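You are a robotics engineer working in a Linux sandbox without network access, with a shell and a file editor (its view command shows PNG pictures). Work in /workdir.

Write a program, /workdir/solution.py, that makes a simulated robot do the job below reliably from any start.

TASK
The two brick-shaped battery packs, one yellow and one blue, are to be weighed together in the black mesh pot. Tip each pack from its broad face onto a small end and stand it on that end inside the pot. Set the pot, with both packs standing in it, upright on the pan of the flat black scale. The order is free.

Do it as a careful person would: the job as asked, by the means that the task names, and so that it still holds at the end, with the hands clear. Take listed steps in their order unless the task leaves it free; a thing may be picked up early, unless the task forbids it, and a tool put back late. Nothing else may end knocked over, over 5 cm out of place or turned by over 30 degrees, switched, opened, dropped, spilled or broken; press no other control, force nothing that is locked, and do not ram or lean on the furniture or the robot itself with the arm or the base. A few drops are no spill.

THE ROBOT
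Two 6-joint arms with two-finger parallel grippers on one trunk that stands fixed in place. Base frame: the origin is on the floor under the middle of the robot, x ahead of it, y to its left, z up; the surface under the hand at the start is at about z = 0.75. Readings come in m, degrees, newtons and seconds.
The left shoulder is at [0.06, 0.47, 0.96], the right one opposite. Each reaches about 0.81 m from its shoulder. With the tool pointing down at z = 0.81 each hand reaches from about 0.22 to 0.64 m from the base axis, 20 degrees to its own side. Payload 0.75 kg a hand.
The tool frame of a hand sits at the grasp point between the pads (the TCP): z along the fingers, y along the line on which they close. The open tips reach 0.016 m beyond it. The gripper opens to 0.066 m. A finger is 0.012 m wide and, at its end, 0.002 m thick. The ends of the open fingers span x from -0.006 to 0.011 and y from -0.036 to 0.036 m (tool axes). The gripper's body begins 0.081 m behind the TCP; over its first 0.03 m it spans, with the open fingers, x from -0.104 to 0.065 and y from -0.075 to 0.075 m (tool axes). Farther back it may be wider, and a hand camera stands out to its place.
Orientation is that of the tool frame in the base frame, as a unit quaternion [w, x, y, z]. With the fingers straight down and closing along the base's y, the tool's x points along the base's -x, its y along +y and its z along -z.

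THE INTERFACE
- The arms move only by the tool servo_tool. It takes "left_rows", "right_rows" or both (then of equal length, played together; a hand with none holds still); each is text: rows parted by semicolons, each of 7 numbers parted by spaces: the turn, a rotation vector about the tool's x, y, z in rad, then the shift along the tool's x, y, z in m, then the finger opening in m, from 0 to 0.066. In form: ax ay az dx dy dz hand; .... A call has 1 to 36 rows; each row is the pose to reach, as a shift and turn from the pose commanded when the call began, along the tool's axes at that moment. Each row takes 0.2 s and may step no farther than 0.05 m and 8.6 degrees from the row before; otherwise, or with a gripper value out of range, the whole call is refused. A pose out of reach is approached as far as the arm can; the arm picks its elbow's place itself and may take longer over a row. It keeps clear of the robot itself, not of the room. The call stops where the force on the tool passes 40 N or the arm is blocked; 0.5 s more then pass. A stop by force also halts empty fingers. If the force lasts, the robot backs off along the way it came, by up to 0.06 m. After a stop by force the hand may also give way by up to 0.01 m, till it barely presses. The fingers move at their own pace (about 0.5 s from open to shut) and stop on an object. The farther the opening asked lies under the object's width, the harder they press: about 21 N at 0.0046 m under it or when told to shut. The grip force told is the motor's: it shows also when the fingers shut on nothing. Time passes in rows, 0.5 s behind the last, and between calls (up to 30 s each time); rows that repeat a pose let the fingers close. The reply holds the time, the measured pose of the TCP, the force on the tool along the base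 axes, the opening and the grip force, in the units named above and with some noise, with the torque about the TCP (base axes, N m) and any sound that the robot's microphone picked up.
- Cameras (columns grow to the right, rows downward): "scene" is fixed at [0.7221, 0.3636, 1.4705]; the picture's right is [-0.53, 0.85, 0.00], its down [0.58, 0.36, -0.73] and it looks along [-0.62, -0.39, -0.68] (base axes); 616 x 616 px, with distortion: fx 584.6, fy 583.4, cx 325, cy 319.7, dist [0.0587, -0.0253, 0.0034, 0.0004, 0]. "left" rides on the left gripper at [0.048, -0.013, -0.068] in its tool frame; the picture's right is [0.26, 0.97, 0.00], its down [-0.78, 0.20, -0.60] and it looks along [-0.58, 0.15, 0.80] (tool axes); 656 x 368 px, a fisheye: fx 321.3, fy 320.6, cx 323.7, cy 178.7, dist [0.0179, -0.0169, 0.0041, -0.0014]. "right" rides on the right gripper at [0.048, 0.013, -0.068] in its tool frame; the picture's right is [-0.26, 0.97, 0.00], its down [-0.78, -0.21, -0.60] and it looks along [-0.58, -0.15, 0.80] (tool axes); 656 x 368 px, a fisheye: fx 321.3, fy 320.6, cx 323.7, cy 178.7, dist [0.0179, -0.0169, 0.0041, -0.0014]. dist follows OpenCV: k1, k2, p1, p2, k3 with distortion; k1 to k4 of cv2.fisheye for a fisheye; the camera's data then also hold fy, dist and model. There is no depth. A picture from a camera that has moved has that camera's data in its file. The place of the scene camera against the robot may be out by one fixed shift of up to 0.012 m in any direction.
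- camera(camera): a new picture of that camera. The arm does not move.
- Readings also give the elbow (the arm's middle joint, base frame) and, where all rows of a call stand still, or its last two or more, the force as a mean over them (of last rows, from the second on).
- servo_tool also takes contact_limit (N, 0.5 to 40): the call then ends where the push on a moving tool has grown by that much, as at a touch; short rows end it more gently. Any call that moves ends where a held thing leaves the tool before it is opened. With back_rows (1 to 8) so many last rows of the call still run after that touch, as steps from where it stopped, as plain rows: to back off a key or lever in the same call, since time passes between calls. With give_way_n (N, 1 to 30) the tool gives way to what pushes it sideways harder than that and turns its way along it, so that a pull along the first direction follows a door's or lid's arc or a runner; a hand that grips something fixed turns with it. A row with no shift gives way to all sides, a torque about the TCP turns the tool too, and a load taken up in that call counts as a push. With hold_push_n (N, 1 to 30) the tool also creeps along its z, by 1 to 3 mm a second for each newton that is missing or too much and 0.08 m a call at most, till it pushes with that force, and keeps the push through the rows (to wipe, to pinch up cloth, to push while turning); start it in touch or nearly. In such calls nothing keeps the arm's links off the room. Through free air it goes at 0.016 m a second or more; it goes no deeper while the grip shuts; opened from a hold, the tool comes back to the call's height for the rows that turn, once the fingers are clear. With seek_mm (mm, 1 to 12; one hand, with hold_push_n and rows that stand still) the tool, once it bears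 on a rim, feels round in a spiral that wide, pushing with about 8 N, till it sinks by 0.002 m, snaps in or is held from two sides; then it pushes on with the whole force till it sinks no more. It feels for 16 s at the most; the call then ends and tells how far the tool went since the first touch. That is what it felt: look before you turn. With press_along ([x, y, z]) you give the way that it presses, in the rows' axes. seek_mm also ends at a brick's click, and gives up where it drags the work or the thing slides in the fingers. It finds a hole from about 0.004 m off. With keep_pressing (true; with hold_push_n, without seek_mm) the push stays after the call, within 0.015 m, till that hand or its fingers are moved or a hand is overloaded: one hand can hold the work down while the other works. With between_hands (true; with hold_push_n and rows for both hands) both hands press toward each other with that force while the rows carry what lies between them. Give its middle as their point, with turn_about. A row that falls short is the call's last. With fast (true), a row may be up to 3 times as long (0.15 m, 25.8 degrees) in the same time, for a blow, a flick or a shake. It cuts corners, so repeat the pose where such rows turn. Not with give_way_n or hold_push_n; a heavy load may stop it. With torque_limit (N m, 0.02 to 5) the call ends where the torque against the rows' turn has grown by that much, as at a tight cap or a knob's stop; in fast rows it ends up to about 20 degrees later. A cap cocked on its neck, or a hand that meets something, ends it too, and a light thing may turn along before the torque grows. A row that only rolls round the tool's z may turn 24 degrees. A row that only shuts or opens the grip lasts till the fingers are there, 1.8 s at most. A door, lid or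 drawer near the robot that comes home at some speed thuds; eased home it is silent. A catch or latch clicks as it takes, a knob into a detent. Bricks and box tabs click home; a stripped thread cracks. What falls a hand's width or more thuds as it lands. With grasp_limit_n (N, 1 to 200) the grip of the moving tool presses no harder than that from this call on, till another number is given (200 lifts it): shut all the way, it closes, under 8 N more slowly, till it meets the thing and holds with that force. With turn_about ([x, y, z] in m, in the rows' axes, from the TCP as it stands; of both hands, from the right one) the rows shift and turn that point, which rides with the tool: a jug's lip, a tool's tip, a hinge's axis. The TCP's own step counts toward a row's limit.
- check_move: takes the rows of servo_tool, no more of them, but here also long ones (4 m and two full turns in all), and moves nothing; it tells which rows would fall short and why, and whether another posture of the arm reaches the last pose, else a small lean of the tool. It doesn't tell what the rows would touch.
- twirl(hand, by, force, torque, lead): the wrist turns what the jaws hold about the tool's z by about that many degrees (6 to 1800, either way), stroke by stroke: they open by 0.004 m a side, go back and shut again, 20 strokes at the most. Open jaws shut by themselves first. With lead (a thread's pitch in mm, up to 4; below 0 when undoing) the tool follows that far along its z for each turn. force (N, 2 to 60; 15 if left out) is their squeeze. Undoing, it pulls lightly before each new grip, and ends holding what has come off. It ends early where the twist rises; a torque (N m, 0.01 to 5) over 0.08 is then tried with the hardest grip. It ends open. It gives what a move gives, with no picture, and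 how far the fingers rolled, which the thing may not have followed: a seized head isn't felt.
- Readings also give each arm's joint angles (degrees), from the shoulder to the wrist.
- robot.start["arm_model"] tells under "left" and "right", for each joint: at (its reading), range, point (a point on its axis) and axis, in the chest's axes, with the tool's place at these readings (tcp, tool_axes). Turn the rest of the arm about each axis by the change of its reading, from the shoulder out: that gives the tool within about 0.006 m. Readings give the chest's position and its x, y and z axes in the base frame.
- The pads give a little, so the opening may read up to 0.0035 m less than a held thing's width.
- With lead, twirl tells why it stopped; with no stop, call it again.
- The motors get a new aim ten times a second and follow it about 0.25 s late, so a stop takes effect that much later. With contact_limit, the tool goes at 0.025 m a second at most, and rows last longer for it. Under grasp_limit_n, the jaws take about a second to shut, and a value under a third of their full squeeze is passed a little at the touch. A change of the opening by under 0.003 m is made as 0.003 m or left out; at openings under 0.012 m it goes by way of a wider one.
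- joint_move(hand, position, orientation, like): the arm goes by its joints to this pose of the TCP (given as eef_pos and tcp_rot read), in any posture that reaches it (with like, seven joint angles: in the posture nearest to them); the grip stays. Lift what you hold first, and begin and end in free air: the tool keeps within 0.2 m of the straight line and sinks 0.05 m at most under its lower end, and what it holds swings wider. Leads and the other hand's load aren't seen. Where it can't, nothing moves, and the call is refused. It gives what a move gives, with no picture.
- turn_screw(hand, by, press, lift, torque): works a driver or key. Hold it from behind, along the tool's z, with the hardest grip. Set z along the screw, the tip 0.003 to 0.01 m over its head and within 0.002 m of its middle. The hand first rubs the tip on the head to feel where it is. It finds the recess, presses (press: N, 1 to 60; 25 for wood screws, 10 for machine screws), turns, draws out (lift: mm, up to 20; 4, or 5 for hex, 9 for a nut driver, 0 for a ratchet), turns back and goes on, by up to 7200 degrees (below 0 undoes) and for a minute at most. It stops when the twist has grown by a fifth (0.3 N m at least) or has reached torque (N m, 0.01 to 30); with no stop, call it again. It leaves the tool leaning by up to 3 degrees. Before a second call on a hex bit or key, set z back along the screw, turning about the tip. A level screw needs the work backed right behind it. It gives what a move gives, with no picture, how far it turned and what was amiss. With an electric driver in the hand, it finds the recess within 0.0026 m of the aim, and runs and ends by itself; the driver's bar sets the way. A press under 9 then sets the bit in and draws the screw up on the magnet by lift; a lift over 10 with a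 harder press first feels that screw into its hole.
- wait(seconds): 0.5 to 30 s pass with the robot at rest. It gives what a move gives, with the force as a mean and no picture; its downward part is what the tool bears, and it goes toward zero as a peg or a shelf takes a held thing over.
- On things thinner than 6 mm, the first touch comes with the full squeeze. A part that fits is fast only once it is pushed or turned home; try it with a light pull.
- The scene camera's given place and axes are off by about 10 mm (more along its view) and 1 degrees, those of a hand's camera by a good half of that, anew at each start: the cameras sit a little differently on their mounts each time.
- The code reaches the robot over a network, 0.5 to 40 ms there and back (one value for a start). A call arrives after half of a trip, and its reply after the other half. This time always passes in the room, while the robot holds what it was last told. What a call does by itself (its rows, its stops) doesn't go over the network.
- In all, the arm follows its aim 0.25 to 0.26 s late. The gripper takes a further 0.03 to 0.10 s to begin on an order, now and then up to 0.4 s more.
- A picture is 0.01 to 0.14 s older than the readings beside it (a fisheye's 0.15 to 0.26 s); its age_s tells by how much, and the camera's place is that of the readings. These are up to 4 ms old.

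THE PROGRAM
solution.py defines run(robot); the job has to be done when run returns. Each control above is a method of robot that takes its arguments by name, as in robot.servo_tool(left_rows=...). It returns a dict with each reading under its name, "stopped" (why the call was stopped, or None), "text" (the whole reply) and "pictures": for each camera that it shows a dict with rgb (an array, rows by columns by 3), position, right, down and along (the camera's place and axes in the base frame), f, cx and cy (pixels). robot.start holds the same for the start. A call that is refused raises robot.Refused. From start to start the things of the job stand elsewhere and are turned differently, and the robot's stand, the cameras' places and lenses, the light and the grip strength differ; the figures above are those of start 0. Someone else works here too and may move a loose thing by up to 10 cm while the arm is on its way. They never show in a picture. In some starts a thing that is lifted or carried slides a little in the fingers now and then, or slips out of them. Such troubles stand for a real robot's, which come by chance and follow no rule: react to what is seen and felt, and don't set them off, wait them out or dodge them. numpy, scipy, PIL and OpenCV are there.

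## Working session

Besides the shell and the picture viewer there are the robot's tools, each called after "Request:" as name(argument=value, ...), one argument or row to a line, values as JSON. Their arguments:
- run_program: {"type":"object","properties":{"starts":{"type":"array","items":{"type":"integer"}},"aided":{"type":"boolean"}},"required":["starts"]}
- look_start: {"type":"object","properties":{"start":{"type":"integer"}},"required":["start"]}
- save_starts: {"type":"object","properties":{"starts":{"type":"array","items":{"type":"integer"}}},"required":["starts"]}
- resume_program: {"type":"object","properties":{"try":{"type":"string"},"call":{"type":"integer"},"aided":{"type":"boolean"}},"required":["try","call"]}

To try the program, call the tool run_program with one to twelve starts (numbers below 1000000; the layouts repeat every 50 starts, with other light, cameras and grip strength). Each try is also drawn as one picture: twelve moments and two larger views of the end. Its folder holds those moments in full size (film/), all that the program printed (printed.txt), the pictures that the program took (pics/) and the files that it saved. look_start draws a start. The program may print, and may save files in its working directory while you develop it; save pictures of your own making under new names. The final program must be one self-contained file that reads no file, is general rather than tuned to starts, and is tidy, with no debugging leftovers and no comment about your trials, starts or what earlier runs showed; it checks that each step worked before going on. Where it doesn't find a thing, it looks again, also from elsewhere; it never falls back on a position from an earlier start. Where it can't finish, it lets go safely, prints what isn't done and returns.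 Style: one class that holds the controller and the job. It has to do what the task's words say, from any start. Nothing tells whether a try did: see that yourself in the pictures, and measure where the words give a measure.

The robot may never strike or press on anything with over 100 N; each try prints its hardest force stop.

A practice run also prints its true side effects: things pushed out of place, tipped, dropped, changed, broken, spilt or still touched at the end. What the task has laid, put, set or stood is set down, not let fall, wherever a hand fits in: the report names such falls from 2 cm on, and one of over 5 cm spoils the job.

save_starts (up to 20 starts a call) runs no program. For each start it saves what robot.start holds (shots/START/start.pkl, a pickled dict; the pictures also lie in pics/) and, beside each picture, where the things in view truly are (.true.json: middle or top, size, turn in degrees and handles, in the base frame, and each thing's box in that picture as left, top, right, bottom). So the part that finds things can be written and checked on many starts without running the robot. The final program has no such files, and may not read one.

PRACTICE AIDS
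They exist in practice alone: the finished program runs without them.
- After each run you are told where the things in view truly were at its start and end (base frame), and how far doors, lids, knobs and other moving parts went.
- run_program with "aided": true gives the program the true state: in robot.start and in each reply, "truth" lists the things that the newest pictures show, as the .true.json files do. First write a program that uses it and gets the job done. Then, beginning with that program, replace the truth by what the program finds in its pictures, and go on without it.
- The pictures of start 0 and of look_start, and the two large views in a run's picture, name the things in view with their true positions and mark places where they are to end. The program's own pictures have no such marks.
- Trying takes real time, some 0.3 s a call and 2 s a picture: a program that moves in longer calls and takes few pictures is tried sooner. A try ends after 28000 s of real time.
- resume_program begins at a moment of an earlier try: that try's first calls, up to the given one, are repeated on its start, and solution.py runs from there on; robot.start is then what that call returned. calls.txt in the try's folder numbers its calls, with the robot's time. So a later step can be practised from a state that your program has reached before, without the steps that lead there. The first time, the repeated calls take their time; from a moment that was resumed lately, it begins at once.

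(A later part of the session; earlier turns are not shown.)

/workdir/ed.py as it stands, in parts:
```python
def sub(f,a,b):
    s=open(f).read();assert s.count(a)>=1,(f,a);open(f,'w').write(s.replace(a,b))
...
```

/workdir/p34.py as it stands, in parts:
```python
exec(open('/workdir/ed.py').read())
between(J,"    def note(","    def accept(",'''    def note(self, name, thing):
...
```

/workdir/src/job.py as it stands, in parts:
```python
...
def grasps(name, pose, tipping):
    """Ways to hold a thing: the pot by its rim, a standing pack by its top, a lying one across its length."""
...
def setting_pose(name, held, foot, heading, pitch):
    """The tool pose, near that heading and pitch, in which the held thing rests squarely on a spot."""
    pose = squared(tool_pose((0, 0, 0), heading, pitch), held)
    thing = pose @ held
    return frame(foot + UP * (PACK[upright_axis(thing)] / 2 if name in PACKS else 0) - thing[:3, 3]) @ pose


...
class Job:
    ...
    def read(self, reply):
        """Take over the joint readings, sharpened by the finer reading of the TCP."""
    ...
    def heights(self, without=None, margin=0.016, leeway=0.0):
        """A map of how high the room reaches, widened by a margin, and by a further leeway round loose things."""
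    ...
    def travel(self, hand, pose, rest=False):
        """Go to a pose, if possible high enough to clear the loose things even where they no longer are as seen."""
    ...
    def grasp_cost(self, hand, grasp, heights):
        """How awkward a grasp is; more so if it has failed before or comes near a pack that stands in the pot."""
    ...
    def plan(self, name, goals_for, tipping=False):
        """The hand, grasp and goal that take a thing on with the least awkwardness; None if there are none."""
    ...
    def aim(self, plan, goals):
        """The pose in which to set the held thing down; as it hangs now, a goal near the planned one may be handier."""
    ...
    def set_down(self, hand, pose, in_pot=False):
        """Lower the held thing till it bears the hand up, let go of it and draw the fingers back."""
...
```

```bash
cd /workdir && cat src/job.py | head -520
```

```text
# ---------------------------------------------------------------- grasps and room

def grip_pose(point, heading, pitch):
    """The tool pose that has the middle of the fingertips at a point."""
    return tool_pose(point, heading, pitch) @ frame(-PADS)


def sighting_pose(spot, distance, heading, pitch, slant):
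    """The tool pose that has a spot at that distance from the camera, slanting that far from the fingers' line."""
    sight = np.array([-np.sin(slant), 0, np.cos(slant)]) * distance + CAMERA
    return tool_pose(spot, heading, pitch) @ frame(-sight)


def survey_pose(hand, x, y, z, heading, pitch):
    side = 1 if hand == "left" else -1
    return tool_pose((x, side * y, z), side * heading * DEG, pitch * DEG)


def grasps(name, pose, tipping):
    """Ways to hold a thing: the pot by its rim, a standing pack by its top, a lying one across its length."""
    middle, axis = pose[:3, 3], upright_axis(pose)
    if name == "pot":
        spot, distance, slant, opening, width = middle + UP * POT_HEIGHT, 0.16, 22, 0.03, 0.004
        holds = [(spot + turn(UP * heading) @ (0.011 * np.tan(pitch * DEG), side * 0.0388, -0.022), heading, pitch)
                 for heading in np.arange(0, 360, 30) * DEG for side in (-1, 1) for pitch in (0, 10, 20, 30, 40)]
    elif axis == 0:
        spot, distance, slant, opening, width = middle, 0.17, 42, 0.046, PACK[2]
        holds = [(middle + UP * (PACK[0] / 2 - 0.012), heading_of(side * pose[:3, 1]), -15) for side in (-1, 1)]
    else:
        spot, distance, slant, opening, width = middle, 0.145, 28, 0.052, PACK[3 - axis]
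        holds = [(middle + side * pose[:3, 0] * 0.006 * tipping + UP * (0.0065 - PACK[axis] / 2),
                  heading_of(side * pose[:3, 0]), pitch)
                 for side in (-1, 1) for pitch in ((-30, -22) if tipping else (-15, 0, 15))]
    return [SimpleNamespace(pose=grip_pose(point, heading, pitch * DEG), heading=heading, pitch=pitch * DEG,
                            sighting=sighting_pose(spot, distance, heading, pitch * DEG, slant * DEG),
                            opening=opening, width=width, cost=(name == "pot") * (pitch / 20) ** 2)
            for point, heading, pitch in holds]


def squared(pose, held):
    """A tool pose, turned about the TCP till the held thing no longer leans."""
    thing = pose @ held
    axis = upright_axis(thing)
    lean = np.cross(thing[:3, axis] * np.sign(thing[2, axis]), UP)
    return frame(pose[:3, 3], turn(lean / np.sinc(np.arcsin(np.linalg.norm(lean)) / np.pi)) @ pose[:3, :3])


def setting_pose(name, held, foot, heading, pitch):
    """The tool pose, near that heading and pitch, in which the held thing rests squarely on a spot."""
    pose = squared(tool_pose((0, 0, 0), heading, pitch), held)
    thing = pose @ held
    return frame(foot + UP * (PACK[upright_axis(thing)] / 2 if name in PACKS else 0) - thing[:3, 3]) @ pose


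def hiding(view, poses):
    """A picture in which the things with the given poses count as out of sight."""
    view = copy(view)
    mask = np.ones(view.clear.shape, np.uint8)
    for name, pose in poses.items():
        points = carry(pose, body_points(name))
        if (carry(inverse(view.pose), points)[:, 2] > 0).any():
            cv2.fillConvexPoly(mask, cv2.convexHull(np.int32(project(view, points))), 0)
    view.clear = view.clear * cv2.erode(mask, np.ones((11, 11), np.uint8))
    return view


def grip_depth(name, held):
    """How far the fingers reach over a held thing."""
    points = carry(inverse(held), PADS - np.outer(np.arange(60) * 0.0005, UP))
    inside = points[:, 2] < POT_HEIGHT if name == "pot" else (np.abs(points) < PACK / 2).all(1)
    return inside.sum() * 0.0005


def finger_points(opening):
    return finger_sections(opening)[:, ::3].reshape(-1, 3)


def cells(points):
    """Rows and columns of the room's height map under the points."""
    columns, rows = np.int32((points[..., :2] - [0, -0.8]) / CELL).T
    return rows.clip(0, MAP_SHAPE[0] - 1), columns.clip(0, MAP_SHAPE[1] - 1)


def patch_under(points, margin):
    """The cells of the height map that lie under the points' convex hull, widened by a margin."""
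    patch = np.zeros(MAP_SHAPE, np.uint8)
    rows, columns = cells((points[:, None] + ring(margin, 0.0, 4).reshape(-1, 3)).reshape(-1, 3))
    cv2.fillConvexPoly(patch, cv2.convexHull(np.column_stack([columns, rows])), 1)
    return patch > 0


def clearance(arm, angles, heights, points):
    """By how much the arm, and by how much the given points of the tool frame, stay above the height map."""
    pose, _, places = forward(arm, angles)
    links = np.concatenate([np.linspace(places[4], end, 5) for end in (places[2], carry(pose, (0, 0, -0.14)))])
    body = np.r_[carry(pose, GRIPPER) - UP * 0.01, links - UP * 0.06]
    return [(part[:, 2] - heights[cells(part)]).min() for part in (body, carry(pose, points))]


def arched(arm, path, heights, upright):
    """A path, raised where the hand or its load would come too near the height map; None if that is out of reach.

    If so told, it keeps the load upright all the way.
    """
    points, room = finger_points(max(arm.opening, arm.width)), (0.005, 0.018)
    if arm.load:
        points, room = np.r_[points, carry(arm.load.held, body_points(arm.load.name))], (0.005, 0.024)
    for _ in range(3):
        lifts = [max(0, *np.subtract(room, clearance(arm, angles, heights, points))) for angles in path]
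        lifts = uniform_filter1d(maximum_filter1d(np.float64(lifts), 5), 3)
        path = [moved_to(arm, angles, forward(arm, angles)[0][:3, 3] + UP * lift) for angles, lift in zip(path, lifts)]
        if upright:
            path = [reach(arm, squared(forward(arm, angles)[0], arm.load.held)) for angles in path]
            if not unbroken(path):
                return None
    return None if any(reach(arm, forward(arm, angles)[0]) is None for angles in path[2:-2]) else path


class Setback(Exception):
    """A step didn't go as planned, so the robot has to look again and plan anew."""


class Job:
    """Sets the pot on the scale's pan and stands both battery packs in it."""

    def __init__(self, robot):
        self.robot = robot
        self.arms = {hand: read_arm(robot.start, hand) for hand in HANDS}
        self.things = {}  # what is known of the scale, the pot and the packs, by name
        self.unsure = set()  # the things that have to be looked at again
        self.failed = []  # the poses of grasps that led nowhere
        self.clutter = np.zeros(MAP_SHAPE, np.float32)
        self.front, self.end = None, 0.68  # x of the work top's front edge, and of the surveyed ground's end
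        self.detours = itertools.cycle(DETOURS)
        self.surveyed = False
        self.pot_last = False  # whether the pot has to be filled before it goes onto the pan
        self.shifts = dict.fromkeys(THINGS, 0)  # how often each thing was merely moved to a handier place
        self.hand = None  # the hand that has the middle of the work top

    # ------------------------------------------------------------ moving

    def read(self, reply):
        """Take over the joint readings, sharpened by the finer reading of the TCP."""
        for hand, arm in self.arms.items():
            angles = np.radians(reply[hand + "_joint angles"])[JOINTS]
            pose, jacobian, _ = forward(arm, angles)
            miss, jacobian = reply[hand + "_eef_pos"] + arm.shift - pose[:3, 3], jacobian[:3]
            arm.angles = angles + jacobian.T @ np.linalg.solve(jacobian @ jacobian.T + 0.03 * np.eye(3), miss)
            arm.width = reply[hand + "_gripper_width"]

    def posture(self, hand):
        """The true joint angles, by the calibration."""
        return self.arms[hand].angles + self.arms[hand].offsets

    def where(self, hand):
        return forward(self.arms[hand], self.posture(hand))[0]

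    def command(self, aims):
        """Play rows of joint aims, given for one hand or both."""
        for first in range(0, max(map(len, aims.values())), 36):
            rows = {}
            for hand, path in aims.items():
                arm = self.arms[hand]
                origin = inverse(forward(arm, arm.aim)[0])
                moves = [origin @ forward(arm, angles)[0] for angles in path[first:first + 36]]
                rows[hand + "_rows"] = ";".join(
                    " ".join(f"{value:.6f}" for value in (*turn_vector(move[:3, :3]), *move[:3, 3], arm.opening))
                    for move in moves)
            try:
                reply = self.robot.servo_tool(**rows)
            except self.robot.Refused as refusal:
                raise Setback(refusal)
            self.read(reply)
            cut = reply["stopped"] or ("the arm fell short" if "short by" in reply["text"] else None)
            for hand, path in aims.items():
                self.arms[hand].aim = self.arms[hand].angles.copy() if cut else path[first:first + 36][-1]
            if cut:
                print('   text', reply["text"][-200:].replace(chr(10), ' '))  # dev
                raise Setback(cut)

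    def follow(self, paths, rest=False):
        """Follow rows of true joint angles; each joint is led by about as much as its friction holds it back."""
        aims = {}
        for hand, path in paths.items():
            arm = self.arms[hand]
            path = np.asarray(path) - arm.offsets
            lead = known = arm.aim - arm.angles
            aims[hand] = []
            for angles, step in zip(path, np.diff(path, axis=0, prepend=[arm.angles])):
                low, high = friction(angles)
                known = known * np.exp(-np.abs(angles - arm.angles).max())
                lead = np.clip(lead + 8 * step, np.minimum(known, low), np.maximum(known, high))
                aims[hand].append(angles + lead)
            aims[hand] += aims[hand][-1:] + [path[-1] + friction(path[-1]).mean(0)] * (5 if rest else 0)
        self.command(aims)

    def line(self, hand, pose, step=0.012, rest=False):
        """Go straight to a pose."""
        arm = self.arms[hand]
        path = straight(arm, self.posture(hand), pose)
        if path is None:
            raise Setback("a pose is out of reach")
        self.follow({hand: paced(arm, path, step)}, rest)

    def home_in(self, hand, pose, tolerance):
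        """Go straight to a pose and trim away what is left over, without the shoulder, which sticks the most."""
        self.line(hand, pose, 0.007)
        weights = np.array([1, 1, 0.6, 0.03, 0.03, 0.03])
        errors = []  # dev
        for _ in range(4):
            here, jacobian, _ = forward(self.arms[hand], self.posture(hand))
            error = pose_error(pose, here) * weights
            errors.append(pose_error(pose, here)[:3] * 1000)  # dev
            if np.linalg.norm(error[:3]) < tolerance:
                break
            if here[2, 3] > pose[2, 3] + 0.009:
                raise Setback("something holds the " + hand + " hand up")
            step = np.linalg.lstsq(jacobian * weights[:, None] * [1, 0, 1, 1, 1, 1], error, rcond=None)[0]
            self.follow({hand: [self.posture(hand) + step]})
        print('   home', *np.round(errors, 1), np.round(pose_error(pose, self.where(hand))[3:] / DEG, 1))  # dev

    def grip(self, hand, opening):
        """Set the fingers' opening while the arm holds still."""
        arm = self.arms[hand]
        arm.opening = opening
        self.command({hand: [arm.angles + friction(arm.angles).mean(0)] * 4})

    def heights(self, without=None, margin=0.016, leeway=0.0):
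        """A map of how high the room reaches, widened by a margin, and by a further leeway round loose things."""
        heights = TABLE + 0.03 * self.clutter
        for name, thing in self.things.items():
            if name != without and not (without == "pot" and self.is_in_pot(name)):
                points = carry(thing.pose, body_points(name))
                patch = patch_under(points, leeway * (name != "scale"))
                heights[patch] = np.maximum(heights[patch], points[:, 2].max())
        # Keep well above the robot's own stand, and above whatever lies beyond the surveyed ground.
        heights[:, :int(0.175 / CELL)] = np.maximum(heights[:, :int(0.175 / CELL)], TABLE + 0.09)
        heights[:, int((self.end + 0.01) / CELL):] = TABLE + 0.25
        return cv2.dilate(heights, cv2.getStructuringElement(cv2.MORPH_ELLIPSE, (2 * round(margin / CELL) + 1,) * 2))

    def travel(self, hand, pose, rest=False):
        """Go to a pose, if possible high enough to clear the loose things even where they no longer are as seen."""
        arm, end = self.arms[hand], reach(self.arms[hand], pose)
        if end is None:
            raise Setback("a pose is out of reach")
        filled = arm.load and arm.load.name == "pot" and any(map(self.is_in_pot, PACKS))
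        for leeway in (0.1, 0.05, 0.0) if apart(pose, self.where(hand)) > 0.05 else (0.0,):
            heights = self.heights(arm.load and arm.load.name, leeway=leeway)
            path = arched(arm, sweep(arm, self.posture(hand), end), heights, filled)
            if path is not None:
                print('   leeway', leeway) if leeway < 0.1 and apart(pose, self.where(hand)) > 0.05 else 0  # dev
                path = np.array([self.posture(hand), *path, end])
                return self.follow({hand: paced(arm, path, 0.02 if arm.load else 0.03)}, rest)
        raise Setback("there is no clear way for the " + hand + " hand")

    def use(self, hand):
        """Hand the middle of the work top over to one arm; the other waits at its own side."""
        if self.hand not in (None, hand):
            self.travel(self.hand, survey_pose(self.hand, *OUTER[-1]), rest=True)
        self.hand = hand

    # ------------------------------------------------------------ seeing

    def look(self, hand):
        view = make_view(hand, self.arms[hand], self.robot.camera(camera=hand)["pictures"][hand])
        LOG.view(view)  # dev
        return view

    def tour(self):
        """Pictures of the whole work top, taken with both hands, which take turns in the middle."""
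        self.use(None)
        views, detour = [], next(self.detours)
        for stops in zip(INNER + OUTER, OUTER + INNER):
            paths = {}
            for (hand, arm), stop in zip(self.arms.items(), stops):
                end = min((reach(arm, survey_pose(hand, *place)) for place in (np.add(stop, detour), stop)),
                          key=lambda angles: angles is None)
                paths[hand] = sweep(arm, self.posture(hand), end)
            rows = max(len(paced(self.arms[hand], path, 0.03)) for hand, path in paths.items())
            self.hand = HANDS[stops[1] in INNER]
            self.follow({hand: paced(self.arms[hand], path, 0.03, rows) for hand, path in paths.items()}, rest=True)
            views += [self.look(hand) for hand in HANDS]
        return views

    def survey(self):
        """Look over the work top, calibrate the arms by those pictures and find the things."""
        views = self.tour()
        fingertips = {hand: find_fingertips([view for view in views if view.hand == hand]) for hand in HANDS}
        pairs = match_views(views)
        calibrate(self.arms, views, pairs, fingertips, [], (20, 8, 3, 1.5, 1))
        for view in views:
            view.clear = clear_mask(view)
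        self.things, self.unsure = {}, set()
        for name in THINGS:
            if not self.find(name, views, least=FAINT_FIT):
                raise Setback("the " + name + " is not to be seen")
        landmarks = [landmark(name, thing.pose, views) for name, thing in self.things.items()]
        calibrate(self.arms, views, pairs, fingertips, landmarks, (1, 0.7))
        for name, thing in self.things.items():
            self.things[name] = refit(name, thing.views, self.seated(name), [0.006, 0.006, 0.004, 0.05])
            LOG.thing(name, self.things[name])  # dev
        self.map_clutter(views)
        for name in THINGS:
            if self.things[name].fit < GOOD_FIT:
                self.verify(name)
        self.surveyed = True

    def verify(self, name):
        """Take closer pictures, from several sides, of the place where the survey showed a thing only faintly."""
        views = []
        for distance, slant in ((0.2, 35), (0.2, 45), (0.26, 20)):
            views.append(self.look_from(*self.viewpoint(HANDS, self.middle(name), distance, slant, views)))
            if self.find(name, views):
                return
        raise Setback("the " + name + " is not to be seen")

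    def map_clutter(self, views):
        """Find the work top's front edge, and mark where something other than the things of the job lies on it."""
        scale = self.things["scale"].pose
        self.end = ground_end(scale)
        plan = floor_plan(TABLE + 0.005, CELL / 2, self.end)
        bare = [hiding(view, {name: thing.pose for name, thing in self.things.items()}) for view in views]
        busy = cv2.GaussianBlur(np.abs(level_edges(bare, plan, 0.4)), (0, 0), 1.5) > 0.2
        depths, foremost = plan[0, :, 0], carry(scale, body_points("scale"))[:, 0].min()
        self.front = max(depths[(busy.mean(0) > 0.6) & (depths < foremost)], default=foremost)
        self.clutter[:] = 1
        self.clutter[cells(plan.reshape(-1, 3))] = 0
        self.clutter[cells(plan[busy & (depths > self.front + 0.008)])] = 1
        print('front', self.front, foremost)  # dev
        for name in self.things.keys() - {"scale"}:
            self.clutter[patch_under(carry(self.things[name].pose, body_points(name)), 0.024)] = 0

    def seated(self, name):
        """A thing's pose, at the height at which it rests on the work top, the scale or the pot's floor."""
        pose = self.things[name].pose
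        foot = carry(pose, body_points(name))[:, 2].min() - POT_FLOOR * self.is_in_pot(name)
        return raised(pose, min(TABLE - foot, TABLE + SCALE[2] - foot, key=abs))

    def note(self, name, thing):
        """Take over a thing's new pose; what stands in the pot goes with it, and is in doubt if that was far."""
        for pack in filter(self.is_in_pot, PACKS if name == "pot" else ()):
            self.things[pack].pose = thing.pose @ inverse(self.things[name].pose) @ self.things[pack].pose
            if apart(thing.pose, self.things[name].pose) > 0.015:
                self.unsure.add(pack)
        self.things[name] = thing

    def accept(self, name, thing, least):
        """Take over what was seen of a thing if it fits the pictures well enough."""
        if thing.fit < least:
            return False
        self.note(name, thing)
        self.unsure.discard(name)
        return True

    def find(self, name, views, rival=0.0, least=GOOD_FIT):
        """Seek a thing anywhere in the pictures; far from where it last was, or on another face, it must fit better."""
        if name == "scale":
            found = find_scale(views)
        elif name == "pot":
            found = find_pot(views, self.things["scale"].pose)
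        else:
            found = find_pack(views, name, self.things["scale"].pose)
        for thing in found:
            last = self.things[name].pose if name in self.things else frame(thing.pose[:3, 3])
            thing.fit -= 0.1 * (apart(thing.pose, last) > (0.02 if name == "scale" else 0.2))
            thing.merit = thing.fit - 0.08 * (upright_axis(thing.pose) != upright_axis(last))
            if name == "pot":
                thing.pose[:3, :3] = last[:3, :3]
        best = max(found, key=lambda thing: thing.merit, default=None)
        best and LOG.thing(name, best, 'find %s' % np.sort([thing.fit for thing in found])[::-1][:3])  # dev
        return best is not None and best.merit > rival + 0.03 and self.accept(name, best, least)

    def fit_in_place(self, name, view):
        """How a picture shows a thing near the pose that it last had."""
        spread = [0.01, 0.01, 0.003] if name == "pot" else [0.008, 0.008, 0.004, 0.4]
        if name == "scale":
            view, spread = hiding(view, {"pot": self.things["pot"].pose}), [0.008, 0.008, 0.003, 0.05]
        seen = refit(name, [view], self.seated(name), spread)
        LOG.thing(name, seen, 'confirm')  # dev
        return seen

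    def locate(self, name, views):
        """Sharpen a thing's pose by the last picture or, failing a sure fit there, seek it in all of them."""
        seen = self.fit_in_place(name, views[-1])
        doubtful = seen.fit < (FAIR_FIT if name == "scale" or self.is_in_pot(name) else SURE_FIT)
        if doubtful and self.find(name, views, seen.fit):
            return True
        return self.accept(name, seen, FAIR_FIT)

    def check_pot(self, view):
        """Notice if a picture shows the pot's place without the pot."""
        if self.fit_in_place("pot", view).fit < FAIR_FIT:
            self.unsure.add("pot")

    def viewpoint(self, hands, spot, distance, slant, taken=()):
        """A hand and an easy pose from which it sees a spot at that slant, from another side than those taken."""
        heights, options = self.heights(), []
        for hand, heading, more in itertools.product(hands, np.arange(0, 360, 20) * DEG, (0, 12, 24)):
            pose = sighting_pose(spot, distance, heading, (slant + more - 26) * DEG, 26 * DEG)
            angles = reach(self.arms[hand], pose)
            if angles is not None and min(clearance(self.arms[hand], angles, heights, finger_points(OPEN))) > 0.015:
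                alike = sum(max(view.tool[:2, 0] @ pose[:2, 0], 0) for view in taken)
                effort = 0.3 * np.abs(angles - self.posture(hand)).sum() + 3 * (hand != self.hand)
                options.append((strain(angles) + effort + 3 * alike + more / 10, hand, pose))
        if not options:
            raise Setback("there is no place to look from")
        return min(options, key=lambda option: option[0])[1:]

    def look_from(self, hand, pose):
        """Take a picture from a pose, and keep an eye on the pot by the way."""
        self.use(hand)
        self.travel(hand, pose, rest=True)
        view, outline = self.look(hand), carry(self.things["pot"].pose, pot_outline())
        if "pot" not in self.unsure and sample(view.clear, project(view, outline)).mean() > 0.6:
            self.check_pot(view)
        return view

    def inspect(self, name):
        """Look at a thing from near by; if it isn't where it was, seek it from other sides and then everywhere."""
        views, steep = [], name == "pot" or self.is_in_pot(name)
        for distance, slant in ((0.2, 8 if steep else 30), (0.28, 20), (0.28, 35), (0.3, 10)):
            views.append(self.look_from(*self.viewpoint(HANDS, self.middle(name), distance, slant, views)))
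            if self.locate(name, views):
                break
        else:
            if not self.find(name, self.tour()):
                raise Setback("the " + name + " is not to be seen")
        for other in sorted(self.unsure, key=THINGS.index):
            self.accept(other, self.fit_in_place(other, views[-1]), FAIR_FIT if self.is_in_pot(other) else GOOD_FIT)

    # ------------------------------------------------------------ planning

    def pan(self):
        """The middle of the scale's pan, which lies behind its display."""
        return self.things["scale"].pose @ frame((0.018, 0, 0))

    def middle(self, name):
        return self.things[name].pose[:3, 3] + UP * (0.07 if name == "pot" else 0)

    def is_in_pot(self, name):
        known = name in PACKS and name in self.things and "pot" in self.things
        return known and apart(self.things[name].pose, self.things["pot"].pose) < POT_RADIUS

    def span(self, hand, points):
        """The level distance from a hand's shoulder."""
        return np.linalg.norm(points[..., :2] - self.arms[hand].points[0, :2], axis=-1)

    def filler(self):
        """The hand that fills the pot: the one that is nearer to the pan."""
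        return min(HANDS, key=lambda hand: self.span(hand, self.pan()[:3, 3]))

    def cost(self, hand, pose, heights, opening, rise):
        """How awkward it is to come down to a pose from that far above it."""
        arm = self.arms[hand]
        low, high = reach(arm, pose), reach(arm, raised(pose, rise))
        if low is None or high is None or np.abs(low - high).max() > 50 * DEG:
            return np.inf
        body, fingers = clearance(arm, low, heights, finger_points(opening))
        if body < 0 or self.span(hand, carry(pose, GRIPPER)).min() < 0.14:
            return np.inf
        return strain(low) + strain(high) + 6 * (fingers < 0) + max(0.03 - body, 0) * 30

    def grasp_cost(self, hand, grasp, heights):
        """How awkward a grasp is; more so if it has failed before or comes near a pack that stands in the pot."""
        cost = grasp.cost + self.cost(hand, grasp.pose, heights, grasp.opening, 0.05)
        if np.isfinite(cost):
            cost += 0.3 * min(strain(reach(self.arms[hand], grasp.sighting)), 4)
            cost += 2 * sum(mismatch(grasp.pose, pose) < 0.1 for pose in self.failed)
            gaps = [apart(grasp.pose, self.things[pack].pose) for pack in filter(self.is_in_pot, PACKS)]
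            cost += 3 * (min(gaps, default=1) < 0.036)
        return cost

    def free_spots(self, name, giver, taker, room):
        """Free places, handy for both those hands and not far from the thing, with their costs.

        They lie on the work top or, for a pack while the pot isn't due there, on the pan.
        """
        heights, pan = self.heights(name, 0), self.pan()
        heights[:, :int(self.front / CELL)] = np.inf
        spots = floor_plan(TABLE, 0.01, self.end).reshape(-1, 3).astype(float)
        on_pan = (np.abs(carry(inverse(pan), spots)[:, :2]) < 0.06).all(1) & (self.pot_last and name in PACKS)
        spots[on_pan, 2] = pan[2, 3]
        gaps = [cv2.distanceTransform(np.uint8(heights < z + 0.005), cv2.DIST_L2, 5) for z in (pan[2, 3], TABLE)]
        space = np.where(on_pan, gaps[0][cells(spots)], gaps[1][cells(spots)]) * CELL
        costs = np.where(space > room, (np.maximum(room + 0.025 - space, 0) / 0.02) ** 2, np.inf)
        costs += 3 * np.linalg.norm(spots[:, :2] - self.things[name].pose[:2, 3], axis=1) + 0.5 * on_pan
        ranks = costs.copy()
        for hand, easy in {giver: 0.58, taker: 0.48}.items():
            span = self.span(hand, spots)
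            ranks += (np.maximum(span - easy, 0) / 0.07) ** 2 + (np.maximum(0.34 - span, 0) / 0.04) ** 2
        chosen = []
        while len(chosen) < 10 and ranks.min() < 20:
            chosen.append((spots[ranks.argmin()], costs[ranks.argmin()]))
            ranks[np.linalg.norm(spots - chosen[-1][0], axis=1) < 0.028] = np.inf
        return chosen

    def plan(self, name, goals_for, tipping=False):
        """The hand, grasp and goal that take a thing on with the least awkwardness; None if there are none."""
        pose, heights, best = self.things[name].pose, self.heights(name), None
        for hand in HANDS:
            options = sorted(((self.grasp_cost(hand, grasp, heights), grasp) for grasp in grasps(name, pose, tipping)),
                             key=lambda option: option[0])
            goals = goals_for(name, hand, tipping) if np.isfinite(options[0][0]) else []
            for (first, grasp), goal in itertools.product(options, goals):
                bound = np.inf if best is None else best.cost
                if first + goal.cost >= bound:
                    continue
                held, pitch = inverse(grasp.pose) @ pose, grasp.pitch + tipping * np.pi / 2
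                end = setting_pose(name, held, goal.foot, goal.heading, pitch)
                cost = first + goal.cost + self.cost(hand, end, goal.heights, grasp.opening, goal.rise)
                if cost < bound:
                    cost += 0.15 * np.abs(reach(self.arms[hand], end) - reach(self.arms[hand], grasp.pose)).sum()
                if cost < bound:
                    cost += goal.sequel(end @ held)
                if cost < bound:
                    best = SimpleNamespace(cost=cost, grasp_cost=first, name=name, hand=hand, grasp=grasp, goal=goal,
                                           goals=goals, held=held, pitch=pitch, tipping=tipping)
        print('   plan', name, best and (best.hand, round(float(best.cost), 2), best.goal.foot, round(best.goal.heading / DEG), round(best.pitch / DEG)))  # dev
```

```bash
cd /workdir && sed -n 520,814p src/job.py
```

```text
        print('   plan', name, best and (best.hand, round(float(best.cost), 2), best.goal.foot, round(best.goal.heading / DEG), round(best.pitch / DEG)))  # dev
        return best

    def goals_on_table(self, name, hand, tipping):
        """Free places to set a thing down at, rated by how well it can be taken on from there."""
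        heights = self.heights(name)
        lying = name in PACKS and not tipping and upright_axis(self.things[name].pose) != 0
        taker = hand if lying else self.filler()

        def sequel(pose):
            if name in PACKS:
                return min(self.grasp_cost(taker, grasp, heights) for grasp in grasps(name, pose, lying))
            if apart(pose, self.things[name].pose) < 0.025:
                return np.inf
            gap = min((apart(pose, self.things[pack].pose) for pack in PACKS if not self.is_in_pot(pack)), default=1)
            crowding = 30 * max(0.15 - gap, 0) + 3 * (hand != taker)
            return (self.span(taker, pose[:3, 3]) / 0.55) ** 8 + crowding * self.pot_last

        return [SimpleNamespace(foot=spot, heading=heading, cost=cost, rise=0.05, heights=heights, sequel=sequel,
                                in_pot=False)
                for spot, cost in self.free_spots(name, hand, taker, 0.055 if lying or name == "pot" else 0.035)
                for heading in np.arange(0, 360, 20 if name in PACKS else 40) * DEG]

    def goals_on_pan(self, *_):
        """The pan's middle, with the hand coming from any side."""
        heights = self.heights("pot")
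        return [SimpleNamespace(foot=self.pan()[:3, 3], heading=heading, cost=0, rise=0.04, heights=heights,
                                sequel=lambda pose: 0, in_pot=False) for heading in np.arange(0, 360, 20) * DEG]

    def goals_in_pot(self, name, *_):
        """Places beside the pot's middle, opposite the other pack if that is in, with the fingers leaning inward."""
        pot, heights = self.things["pot"].pose, self.heights("pot")
        others = [self.things[other].pose for other in PACKS if other != name and self.is_in_pot(other)]
        outward = heading_of(pot[:3, 3] - self.arms[self.filler()].points[0])
        headings = [heading_of(other[:3, 3] - pot[:3, 3]) for other in others] or outward + np.radians([-90, 90])
        return [SimpleNamespace(foot=pot[:3, 3] - level(heading + skew) * 0.0175 + UP * POT_FLOOR,
                                heading=heading + skew, cost=8 * abs(skew), rise=0.112,
                                heights=np.minimum(heights, pot[2, 3]), sequel=lambda pose: 0, in_pot=True)
                for heading in headings for skew in (0, -12 * DEG, 12 * DEG)]

    def fillable(self, name):
        """Whether that pack could be let down into the pot where this stands."""
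        return any(self.cost(self.filler(), grip_pose(goal.foot + UP * 0.06, goal.heading, -15 * DEG), goal.heights,
                             PACK[2], goal.rise + 0.005) < np.inf for goal in self.goals_in_pot(name))

    def left_to_do(self):
        """The things that aren't where they are to end."""
        if not self.surveyed:
            return ["pot", *PACKS]
        return (["pot"] * int(apart(self.things["pot"].pose, self.pan()) > 0.025)
                + [name for name in PACKS if not self.is_in_pot(name) or upright_axis(self.things[name].pose) != 0])

    def next_task(self):
        """The thing to take on next, and a plan that brings it a step on if it needn't first be shifted.

        The pot goes onto the pan first, unless the fingers can't reach down into it there.
        """
        rest = self.left_to_do()
        packs = [name for name in PACKS if name in rest]
        if packs and not self.pot_last:
            self.pot_last = (self.span(self.filler(), self.pan()[:3, 3]) > 0.545 if "pot" in rest
                             else not self.fillable(packs[0]))
        if packs and self.pot_last and not self.fillable(packs[0]):
            return "pot", None
        name = packs[0] if packs and self.pot_last else rest[0]
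        if name == "pot":
            in_the_way = [pack for pack in packs if not self.is_in_pot(pack)
                          and apart(self.things[pack].pose, self.pan()) < 0.09]
            return (in_the_way[0], None) if in_the_way else (name, self.plan(name, self.goals_on_pan))
        if upright_axis(self.things[name].pose) == 0:
            return name, self.plan(name, self.goals_in_pot)
        return name, self.plan(name, self.goals_on_table, tipping=True)

    def next_plan(self):
        """Take the next thing straight on where that is easy, else to a place from which it will be."""
        name, plan = self.next_task()
        only_grasp = plan and (plan.tipping or (name in PACKS and plan.hand == self.filler()))
        effort = np.inf if plan is None else plan.grasp_cost if only_grasp else plan.cost
        if effort > 4 and self.shifts[name] < 6:
            shift = self.plan(name, self.goals_on_table)
            if shift is not None and shift.cost + 3 < effort:
                self.shifts[name] += 1
                return shift
        if plan is None:
            raise Setback("there is no way to take the " + name + " on")
        return plan

    # ------------------------------------------------------------ handling

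    def sight(self, plan, pose):
        """Look at the thing from a pose near the planned grasp, and fit the grasp to where it is."""
        name = plan.name
        self.unsure.add(name)
        self.locate(name, [self.look_from(plan.hand, pose)])
        if self.unsure:
            raise Setback("the " + min(self.unsure) + " isn't where it was")
        options = grasps(name, self.things[name].pose, plan.tipping)
        grasp = min(options, key=lambda grasp: mismatch(grasp.pose, plan.grasp.pose))
        if mismatch(grasp.pose, plan.grasp.pose) > 0.4:
            raise Setback("the " + name + " has been moved")
        return grasp

    def pick(self, plan):
        """Look at the thing from near by and again from just over the grasp, take it, lift it and check the grip."""
        name, hand, arm = plan.name, plan.hand, self.arms[plan.hand]
        sighting = plan.grasp.sighting
        if strain(reach(arm, sighting)) > 4:
            sighting = self.viewpoint([hand], self.middle(name), 0.18, 30)[1]
        self.failed.append(plan.grasp.pose)
        grasp = self.sight(plan, sighting)
        arm.opening = grasp.opening
        behind = frame(-level(grasp.heading) * 0.04 * np.tan(max(grasp.pitch, 0)))
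        grasp = self.sight(plan, behind @ raised(grasp.pose, 0.04))
        pose = self.things[name].pose
        self.unsure.add(name)
        self.failed[-1] = grasp.pose
        self.home_in(hand, grasp.pose, 0.0015)
        self.grip(hand, 0.0)
        print('   gripped', arm.width)  # dev
        plan.grasp, plan.origin, plan.held = grasp, pose, inverse(self.where(hand)) @ pose
        if name in PACKS:
            plan.held[1, 3] = 0.0
        arm.load = plan
        if not self.holds(hand):
            raise Setback("the fingers missed the " + name)
        self.line(hand, raised(grasp.pose, 0.04), rest=True)
        self.check_grip(plan, grip_depth(name, plan.held) / 2)

    def holds(self, hand):
        """Whether the fingers stand as far apart as what they should hold is wide."""
        arm = self.arms[hand]
        return arm.load is not None and arm.width > 0.001 and abs(arm.width - arm.load.grasp.width) < 0.0045

    def check_grip(self, plan, depth):
        """Take a picture of how the held thing lies in the fingers, which have to reach that deep over it."""
        name, hand = plan.name, plan.hand
        if not self.holds(hand):
            raise Setback("the " + name + " slipped")
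        view = self.look(hand)
        LOG.held(name, view, plan.held)  # dev
        held, fit = refit_held(name, view, plan.held)
        LOG.thing(name, SimpleNamespace(pose=view.tool @ held, fit=fit, views=[view]), 'held')  # dev
        print('   depth', grip_depth(name, held))  # dev
        if fit > FAIR_FIT:
            plan.held = held
        if grip_depth(name, plan.held) < depth or (name in PACKS and fit <= FAIR_FIT):
            raise Setback("the " + name + " hangs badly in the fingers")
        return view

    def aim(self, plan, goals):
        """The pose in which to set the held thing down; as it hangs now, a goal near the planned one may be handier."""
        def pose_at(goal):
            return setting_pose(plan.name, plan.held, goal.foot, goal.heading, plan.pitch)

        def cost(goal):
            change = 8 * abs(wrap(goal.heading - plan.goal.heading)) + 100 * np.linalg.norm(goal.foot - plan.goal.foot)
            return change + min(self.cost(plan.hand, pose_at(goal), goal.heights, plan.grasp.opening, goal.rise), 10)

        before = plan.goal  # dev
        plan.goal = min(goals, key=cost)
        if abs(wrap(before.heading - plan.goal.heading)) > 0.15: print('   reaim', (plan.goal.heading - before.heading) / DEG, (plan.goal.foot - before.foot) * 1000)  # dev
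        return pose_at(plan.goal)

    def beside_pot(self, plan, pose):
        """A pose near the one over the pot, from which the camera sees the pot past the held pack and the fingers."""
        arm, above = self.arms[plan.hand], frame(level(plan.goal.heading) * 0.02) @ raised(pose, plan.goal.rise)
        options = [(above @ frame((0, shift * np.sign(arm.seat[1, 3]), 0)), cost)
                   for shift, cost in ((0.075, 0), (0.05, 2), (-0.085, 3))]
        return min(options, key=lambda option: strain(reach(arm, option[0])) + option[1])[0]

    def put(self, plan):
        """Carry the held thing over its goal, see how it hangs in the fingers and set it down."""
        pose = self.aim(plan, plan.goals)
        name, hand, goal = plan.name, plan.hand, plan.goal
        self.travel(hand, self.beside_pot(plan, pose) if goal.in_pot else raised(pose, 0.024), rest=True)
        view = self.check_grip(plan, 0.005 if goal.in_pot else 0.0)
        if goal.in_pot:
            self.set_down(hand, self.lower_into_pot(plan, view), in_pot=True)
        else:
            self.set_down(hand, setting_pose(name, plan.held, goal.foot, goal.heading, plan.pitch))

    def lower_into_pot(self, plan, view):
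        """Aim anew by a picture of the pot, look again from over its rim, and bring the held pack part way down."""
        name, hand = plan.name, plan.hand
        before = self.things["pot"].pose
        self.unsure.add("pot")
        seen = self.locate("pot", [hiding(view, {name: view.tool @ plan.held})])
        if not seen or apart(self.things["pot"].pose, before) > 0.015:
            raise Setback("the pot isn't where it was")
        pose = self.aim(plan, self.goals_in_pot(name))
        self.travel(hand, raised(pose, plan.goal.rise))
        self.home_in(hand, raised(pose, 0.102), 0.0015)
        view = self.look(hand)
        LOG.held(name, view, plan.held); LOG.views[-1].over = 1  # dev
        self.check_pot(hiding(view, {name: view.tool @ plan.held}))
        if "pot" in self.unsure:
            raise Setback("the pot isn't where it was")
        self.unsure |= {"pot", *filter(self.is_in_pot, PACKS)}
        for height in (0.076, 0.045):
            self.home_in(hand, raised(pose, height), 0.0015)
        return pose

    def set_down(self, hand, pose, in_pot=False):
        """Lower the held thing till it bears the hand up, let go of it and draw the fingers back."""
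        arm, plan = self.arms[hand], self.arms[hand].load
        self.home_in(hand, raised(pose, 0.008), 0.002)
        for depth in (0.002, 0.005, 0.008):
            self.line(hand, raised(pose, -depth), 0.003)
            print('   set', depth, pose_error(pose, self.where(hand))[:3] * 1000, arm.width)  # dev
            if self.where(hand)[2, 3] > pose[2, 3] - depth + 0.0025:
                break
        if not self.holds(hand):
            raise Setback("the " + plan.name + " slipped")
        self.note(plan.name, SimpleNamespace(pose=pose @ plan.held))
        arm.load = None
        self.grip(hand, plan.grasp.width + 0.006 if in_pot else plan.grasp.opening)
        self.withdraw(hand)

    def withdraw(self, hand):
        """Draw the fingers back along themselves as far as the arm allows, and open them only when they are clear."""
        for distance in (0.015, 0.045):
            pose = self.where(hand) @ frame((0, 0, -distance))
            if straight(self.arms[hand], self.posture(hand), pose) is not None:
                self.line(hand, pose, 0.008)
        self.arms[hand].opening = OPEN

    def recover(self):
        """After a setback: put back what is still held, or free the fingers."""
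        hand = self.hand
        if hand is None:
            return
        arm = self.arms[hand]
        if self.holds(hand):
            plan = arm.load
            was, now = (carry(pose, body_points(plan.name))[:, 2].min()
                        for pose in (plan.origin, plan.grasp.pose @ plan.held))
            pose = raised(plan.grasp.pose, was - now)
            self.travel(hand, raised(pose, 0.02))
            plan.held = inverse(pose) @ plan.origin
            self.set_down(hand, pose)
        elif arm.opening < OPEN:
            if arm.load:
                self.things[arm.load.name].pose[:2, 3] = (self.where(hand) @ arm.load.held)[:2, 3]
                arm.load = None
                self.grip(hand, arm.width + 0.006)
            self.withdraw(hand)

    # ------------------------------------------------------------ the job

    def advance(self):
        """Do the next step; tell whether the job is done."""
        if not self.surveyed:
            self.survey()
        while self.unsure:
            self.inspect(min(self.unsure, key=("pot", *PACKS, "scale").index))
        if not self.left_to_do():
            return True
        plan = self.next_plan()
        self.pick(plan)
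        self.put(plan)
        self.failed.pop()
        rest = self.left_to_do()
        if not rest or (plan.name == "pot" and "pot" not in rest):
            self.unsure.add("scale")
        return False

    def retire(self):
        """Set down what is still held and draw the hand back to its own side."""
        for _ in range(3):
            try:
                self.recover()
                return self.use(None)
            except Setback as setback:
                print("Setback:", setback)

    def run(self):
        """Work step by step till the job is seen to be done, or till there have been too many setbacks."""
        setbacks, done = 0, False
        for _ in range(40):
            try:
                self.recover()
                done = self.advance()
            except (Setback, ValueError, cv2.error) as setback:
                traceback.print_exc(file=__import__('sys').stdout) if not isinstance(setback, Setback) else 0  # dev
                setbacks += 1
                print("Setback:", setback)
            if done or setbacks > 12:
                break
        self.retire()
        open_points = ["the " + name + " is not in its place" for name in self.left_to_do()]
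        print("Done." if done else "Not done: " + ("; ".join(open_points) or "the result could not be checked") + ".")


def run(robot):
    Job(robot).run()
```

```bash
cd /workdir && cat sim4.py e23.py ed.py build.py summ.py e15.py
```

```text
"""dry run with leaning holds and sloppy placements"""
import sys
N=sys.argv[1:];sys.argv=['x'];__name__='lib'
exec(open('sim.py').read())
rng=None;__name__='__main__'
def refit_held(name,view,held):
    return frame(PADS)@frame(rng.normal(size=3)*[.002,.0005,.002],turn(rng.normal(size=3)*DEG*([2,2,.5] if name=='pot' else [.7,2.5,.5])))@frame(-PADS)@held,1
class Noisy(Dry):
    def set_down(s,hand,pose,in_pot=False):
        n=s.arms[hand].load.name;Dry.set_down(s,hand,pose,in_pot)
        p=s.things[n].pose;ax=upright_axis(p);lean=np.cross(p[:3,ax]*np.sign(p[2,ax]),UP)
        s.note(n,SimpleNamespace(pose=frame(p[:3,3]+np.r_[rng.normal(size=2)*.003,0],turn(lean)@p[:3,:3])))
def one(a):
    global rng
    k,seed=a;rng=np.random.default_rng(seed*100+k);j=Noisy(k);o=io.StringIO()
    if len(j.true)<4:return None
    off=np.r_[rng.normal(size=2)*.005,0]
    for n in j.true:j.true[n][:3,3]+=off
    with contextlib.redirect_stdout(o):j.run()
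    S=[l[9:40] for l in o.getvalue().splitlines() if 'Setback' in l]
    return k,seed,'Done' in o.getvalue(),len(j.plans),S,j.plans
import multiprocessing as mp,collections
seeds=int(N[0]);lay=list(map(int,N[1:])) or sorted(int(d) for d in os.listdir('shots') if d.isdigit() and int(d)<50)
with mp.get_context('fork').Pool(os.cpu_count()) as P:R=[r for r in P.map(one,[(k,s) for k in lay for s in range(seeds)],1) if r]
for r in R:
    if r[4] or not r[2] or r[3]>7:print(r[:4],dict(collections.Counter(r[4])),' | '.join(r[5][:9]) if r[3]>7 else '')
print(len(R),'runs; failed',sum(not r[2] for r in R),'with setbacks',sum(bool(r[4]) for r in R),'mean picks',np.mean([r[3] for r in R]))
import sys;A=sys.argv[1:]
src=open('sim4.py').read();sys.argv=['x','1'];exec(src[:src.index('import multiprocessing')])
import traceback
k,seed=map(int,A[:2]);rng=np.random.default_rng(seed*100+k);j=Noisy(k)
off=np.r_[rng.normal(size=2)*.005,0]
for n in j.true:j.true[n][:3,3]+=off
oi=Setback.__init__
def ini(s,*a):print('   AT',[f.name+':%d'%f.lineno for f in traceback.extract_stack()[-5:-1]]);Exception.__init__(s,*a)
Setback.__init__=ini
o=io.StringIO()
with contextlib.redirect_stdout(o):j.run()
print('\n'.join(l[:150] for l in o.getvalue().splitlines() if not any(w in l for w in('home','set 0','gripped','depth'))))
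def sub(f,a,b):
    s=open(f).read();assert s.count(a)>=1,(f,a);open(f,'w').write(s.replace(a,b))
def between(f,a,b,new):
    s=open(f).read();i=s.index(a);j=s.index(b,i);open(f,'w').write(s[:i]+new+s[j:])
G,M,C,F,J,D=['/workdir/src/%s.py'%n for n in 'geo cam cal find job dev'.split()]
import sys
s=''.join(open(f'/workdir/src/{f}.py').read() for f in 'geo cam cal find job'.split())
if 'final' in sys.argv:s=''.join(l for l in s.splitlines(True) if not l.rstrip().endswith('# dev'))
else:s+=open('/workdir/src/dev.py').read().replace("    print('.'*3000)\n","")
open('/workdir/solution.py','w').write(s);compile(s,'s','exec')
import sys,re,glob,numpy as np
for d in sorted([d for a in sys.argv[1:] for d in glob.glob(f'runs/{a}*')],key=lambda d:(d[:8],int(d.split('start')[1]))):
    L=open(d+'/printed.txt').read().splitlines();fits={};o=[];plans=[]
    for l in L:
        m=re.match(r'\s+#(\d+) t\d+ (\w+) (?:\[.*?\] )?(\w+) \[.*fit (\S+)',l)
        if m:
            if m[2] in('confirm','held','near'):fits.setdefault(m[2][0]+m[3][0].replace('y','k').replace('b','k'),[]).append(float(m[4]))
            n=m[1]
        if l.startswith('Setback') or 'Traceback' in l or 'Error' in l:o.append('#%s %s'%(n,l[9:75]))
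        m=re.match(r"\s+plan (\w+) \('(\w)\w+', (\S+),",l)
        if m:plans.append(m[1][0]+m[2]+'%.0f'%float(m[3]))
    end=[l for l in L if l.startswith(('Done','Not done','peak'))]
    print(d[5:],*end,'|',*plans,'|',*['%s %.2f'%(k,min(v)) for k,v in fits.items()])
    for x in o:print('      ',x)
import re,glob,sys
for d in sorted(d for a in sys.argv[1:] for d in glob.glob(f'runs/{a}*')):
    L=open(d+'/printed.txt').read().splitlines();o=[];plan=''
    for i,l in enumerate(L):
        m=re.match(r"\s+plan (\w+) \('(\w)\w+', \S+, array\(.*\), -?\d+, (-?\d+)\)",l)
        if m:plan=m[1][0]+('P' if m[1]=='pot' else 'T' if int(m[3])>40 else 'I');first=True
        m=re.match(r'\s+slide \w+ \[(.*?)\] \[(.*?)\] (\S+)',l)
        if m:
            s=[float(x) for x in m[1].split()];r=[float(x) for x in m[2].split()]
            o.append('%s(%.0f,%.0f,%.0f)'%(plan,s[0],s[2],r[1]) if (abs(s[2])>3.5 or abs(s[0])>3.5 or float(m[3])<.45) else plan)
        m=re.match(r'Setback: stopped in row (\d+).*left the tool',l)
        if m:o.append('**%s row%s%s**'%(plan,m[1],'' if 'gripped' in L[i-2] else ' LATE'))
        if 'slipped' in l:o.append('**%s slipped**'%plan)
    print(d[5:],*o)
```

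```bash
cd /workdir && cp -r src src_bak_ctx6 && python - <<'EOF'
exec(open('/workdir/ed.py').read())
sub(J,"""            self.set_down(hand, setting_pose(name, plan.held, goal.foot, goal.heading, plan.pitch))
""","""            self.set_down(hand, self.aim(plan, [other for other in plan.goals if np.allclose(other.foot, goal.foot)]))
""")
sub(J,"""        name, hand, goal = plan.name, plan.hand, plan.goal
        self.travel(hand, self.beside_pot""","""        hand, goal = plan.hand, plan.goal
        self.travel(hand, self.beside_pot""")
sub(J,"""        heights = self.heights(name)
        lying = name""","""        heights, roomy = self.heights(name), self.heights(name, 0.024)
        lying = name""")
sub(J,"return min(self.grasp_cost(taker, grasp, heights) for grasp in grasps(name, pose, lying))","return min(self.grasp_cost(taker, grasp, roomy) for grasp in grasps(name, pose, lying))")
EOF
cat sim.py | head -80; nproc; grep -n "^CELL\|^MAP_SHAPE" src/*.py
```

```text
"""kinematic dry run of the planner on true layouts"""
import os,sys,json,io,contextlib
os.environ['PARTS']='geo cam cal find job'
exec(open('lib.py').read())
class L:
    def thing(*a):pass
    def view(*a):pass
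    def held(*a):pass
    views=[SimpleNamespace()]
LOG=L()
def layout(k):
    T={}
    for f in glob.glob(f'shots/{k}/pics/*.true.json'):
        d=json.load(open(f))
        for t in (d if isinstance(d,list) else d.get('things')):
            if 'centre' in t:T[t['name'],tuple(t['centre'])]=t
    return list(T.values())
class Dry(Job):
    def __init__(s,k,move=None):
        start=pickle.load(open(f'shots/{k}/start.pkl','rb'))
        Job.__init__(s,SimpleNamespace(start=start));s.rows=0;s.plans=[];s.true={}
        for t in layout(k):
            c=np.array(t['centre']);n=t['name'];R=turn(UP*t.get('yaw',0)*DEG)
            if n=='pen pot':s.true['pot']=frame(c-UP*.049)
            elif n=='parts scale':s.true['scale']=frame(c+UP*.009,turn(UP*(t['yaw']+90)*DEG))
            elif n.endswith('battery pack') and n.split()[0] in PACKS:s.true[n.split()[0]]=frame(c,R)
            elif 'size' in t and len(t['size'])==3 and c[0]>.2:
                s.clutter[patch_under(carry(frame(c,R),np.array(list(itertools.product((-.5,.5),(-.5,.5),(0,))))*t['size']),0)]=1
        s.clutter[:int(.18/CELL)]=1;s.clutter[int(1.42/CELL):]=1
        s.front=s.true['scale'][0,3]-.125 if 'scale' in s.true else .22
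        if move:move(s)
    def survey(s):
        s.surveyed=True;s.end=ground_end(s.true['scale']);s.things={n:SimpleNamespace(pose=p,fit=1,views=[]) for n,p in s.true.items()}
        for h,a in s.arms.items():a.angles=reach(a,survey_pose(h,*OUTER[-1]));a.aim=a.angles.copy()
    def follow(s,paths,rest=False,**k):
        for h,p in paths.items():
            a=s.arms[h];a.angles=np.array(p[-1]);a.aim=a.angles.copy();s.rows+=len(p)
    def grip(s,h,o):
        a=s.arms[h];a.opening=o;a.width=o if o>0 else s.cur.grasp.width
    def look(s,h):return SimpleNamespace(tool=s.where(h),hand=h,pose=s.where(h)@s.arms[h].mount)
    def look_from(s,h,p):s.use(h);s.travel(h,p);return s.look(h)
    def fit_in_place(s,n,v):return SimpleNamespace(pose=s.things[n].pose,fit=1)
    def pick(s,p):
        s.cur=p;s.plans.append('%s:%s%s %.1f'%(p.name,p.hand[0],'T' if p.tipping else 'I' if p.goal.in_pot else '',p.cost)+('(%d,%d)'%tuple(p.goal.foot[:2]*1000) if not p.goal.in_pot else ''));Job.pick(s,p)
hiding=lambda v,t:v
def refit_held(name,view,held):return held,1
if __name__=='__main__':
  for k in (map(int,sys.argv[1:]) if len(sys.argv)>1 else range(30)):
    t=time.time();j=Dry(k);o=io.StringIO()
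    if len(j.true)<4:print(k,'missing',set(['pot','scale','blue','yellow'])-set(j.true));continue
    with contextlib.redirect_stdout(o):j.run()
    print(k,'OK ' if all(j.is_in_pot(n) for n in PACKS) else 'BAD',' | '.join(j.plans),j.rows,'%.0fs'%(time.time()-t),[l for l in o.getvalue().splitlines() if 'Setback' in l or 'leeway' in l or 'not done' in l.lower()],flush=True)
2
src/geo.py:64:CELL, MAP_SHAPE = 0.004, (400, 200)
```

```bash
cd /workdir && export OPENBLAS_NUM_THREADS=1 && time python sim4.py 3 2>&1 | tail -30 | cut -c1-260
```

```text
(2, 2, True, 6) {'the blue hangs badly in the fin': 1} 
(21, 1, True, 6) {'the yellow hangs badly in the f': 1} 
(30, 0, True, 8) {} pot:l 9.3(430,79) | pot:r 4.6(449,-319) | blue:lT 3.7(469,-79) | blue:rI 1.0 | yellow:r 1.3(560,-360) | yellow:rT 1.4(540,-400) | yellow:rI 0.6 | pot:r 1.5(525,-66)
(30, 1, True, 8) {} pot:l 9.2(430,79) | pot:r 4.4(449,-330) | blue:lT 2.8(460,-50) | blue:rI 0.8 | yellow:r 1.5(550,-449) | yellow:rT 1.1(550,-449) | yellow:rI 0.4 | pot:r 1.5(519,-65)
(30, 2, True, 8) {} pot:l 9.2(430,70) | pot:r 4.3(449,-340) | blue:lT 2.8(460,-50) | blue:rI 0.9 | yellow:r 1.3(550,-449) | yellow:rT 1.0(540,-449) | yellow:rI 0.6 | pot:r 1.4(518,-71)
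(43, 0, True, 7) {'the yellow hangs badly in the f': 1} 
150 runs; failed 0 with setbacks 3 mean picks 5.173333333333333
real	3m54.871s
user	7m43.084s
sys	0m0.996s
```

```bash
cd /workdir && export OPENBLAS_NUM_THREADS=1 && time python sim4.py 100 14 2>&1 | tail -20 | cut -c1-260; cat sim3.py
```

```text
(14, 16, True, 8) {} pot:l 6.7(340,90) | pot:r 2.9(449,-230) | blue:lT 2.1(370,-19) | blue:rI 0.3 | yellow:r 1.4(409,-370) | yellow:rT 1.0(449,-370) | yellow:rI 0.4 | pot:r 0.2(422,-62)
(14, 19, True, 6) {'a pose is out of reach': 1} 
(14, 42, True, 6) {'the blue hangs badly in the fin': 1} 
(14, 75, True, 8) {} pot:l 6.7(340,90) | pot:r 3.2(449,-230) | blue:lT 2.1(370,-19) | blue:rI 0.3 | yellow:r 1.4(419,-379) | yellow:rT 1.0(460,-379) | yellow:rI 0.3 | pot:r 0.2(423,-64)
100 runs; failed 0 with setbacks 2 mean picks 5.43
exec(open('sim.py').read().split("if __name__")[0])
from multiprocessing import Pool
def one(a):
    k,X=a;cv2.setNumThreads(1)
    def move(s):
        dx=X-s.true['scale'][0,3];s.front+=dx
        s.clutter=np.roll(s.clutter,int(round(dx/CELL)),1);s.clutter[:,:int(s.front/CELL)]=0
        for n,p in s.true.items():
            p[0,3]+=dx
            if n!='scale' and np.hypot(*p[:2,3])>.64:p[0,3]=max(np.sqrt(.64**2-p[1,3]**2),s.front+.02)
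            if n!='scale':s.clutter[patch_under(carry(p,body_points(n)),.024)]=0
    t=time.time();j=Dry(k,move);o=io.StringIO();y=j.true['scale'][1,3]
    with contextlib.redirect_stdout(o):j.run()
    return ' '.join(map(str,(k,X,round(y,2),'OK ' if 'Done' in o.getvalue() else 'BAD',' | '.join(j.plans)[:230],j.rows,'%.0fs'%(time.time()-t),[l for l in o.getvalue().splitlines() if 'Setback' in l or 'not done' in l.lower()][:3])))
X=float(sys.argv[1]);ks=list(map(int,sys.argv[2:])) or range(40)
with Pool(2) as p:
    for r in p.imap(one,[(k,X) for k in ks]):print(r,flush=True)
real	2m40.940s
user	5m17.317s
sys	0m0.761s
```

```bash
cd /workdir && export OPENBLAS_NUM_THREADS=1 && python e23.py 14 19 | tail -30
```

```text
   plan pot ('left', 2.49, array([ 0.42, -0.07,  0.77]), 340, 20)
Setback: a pose is out of reach
   plan pot ('left', 2.5, array([ 0.42, -0.07,  0.77]), 340, 20)
   plan blue ('left', 4.21, array([0.32, 0.07, 0.75]), 200, 60)
   plan blue ('right', 2.84, array([ 0.4 , -0.05,  0.77]), -41, -15)
   plan yellow ('right', 1.94, array([ 0.39, -0.25,  0.75]), 140, 68)
   plan yellow ('right', 1.03, array([ 0.42, -0.08,  0.77]), 128, -15)
Done.
```

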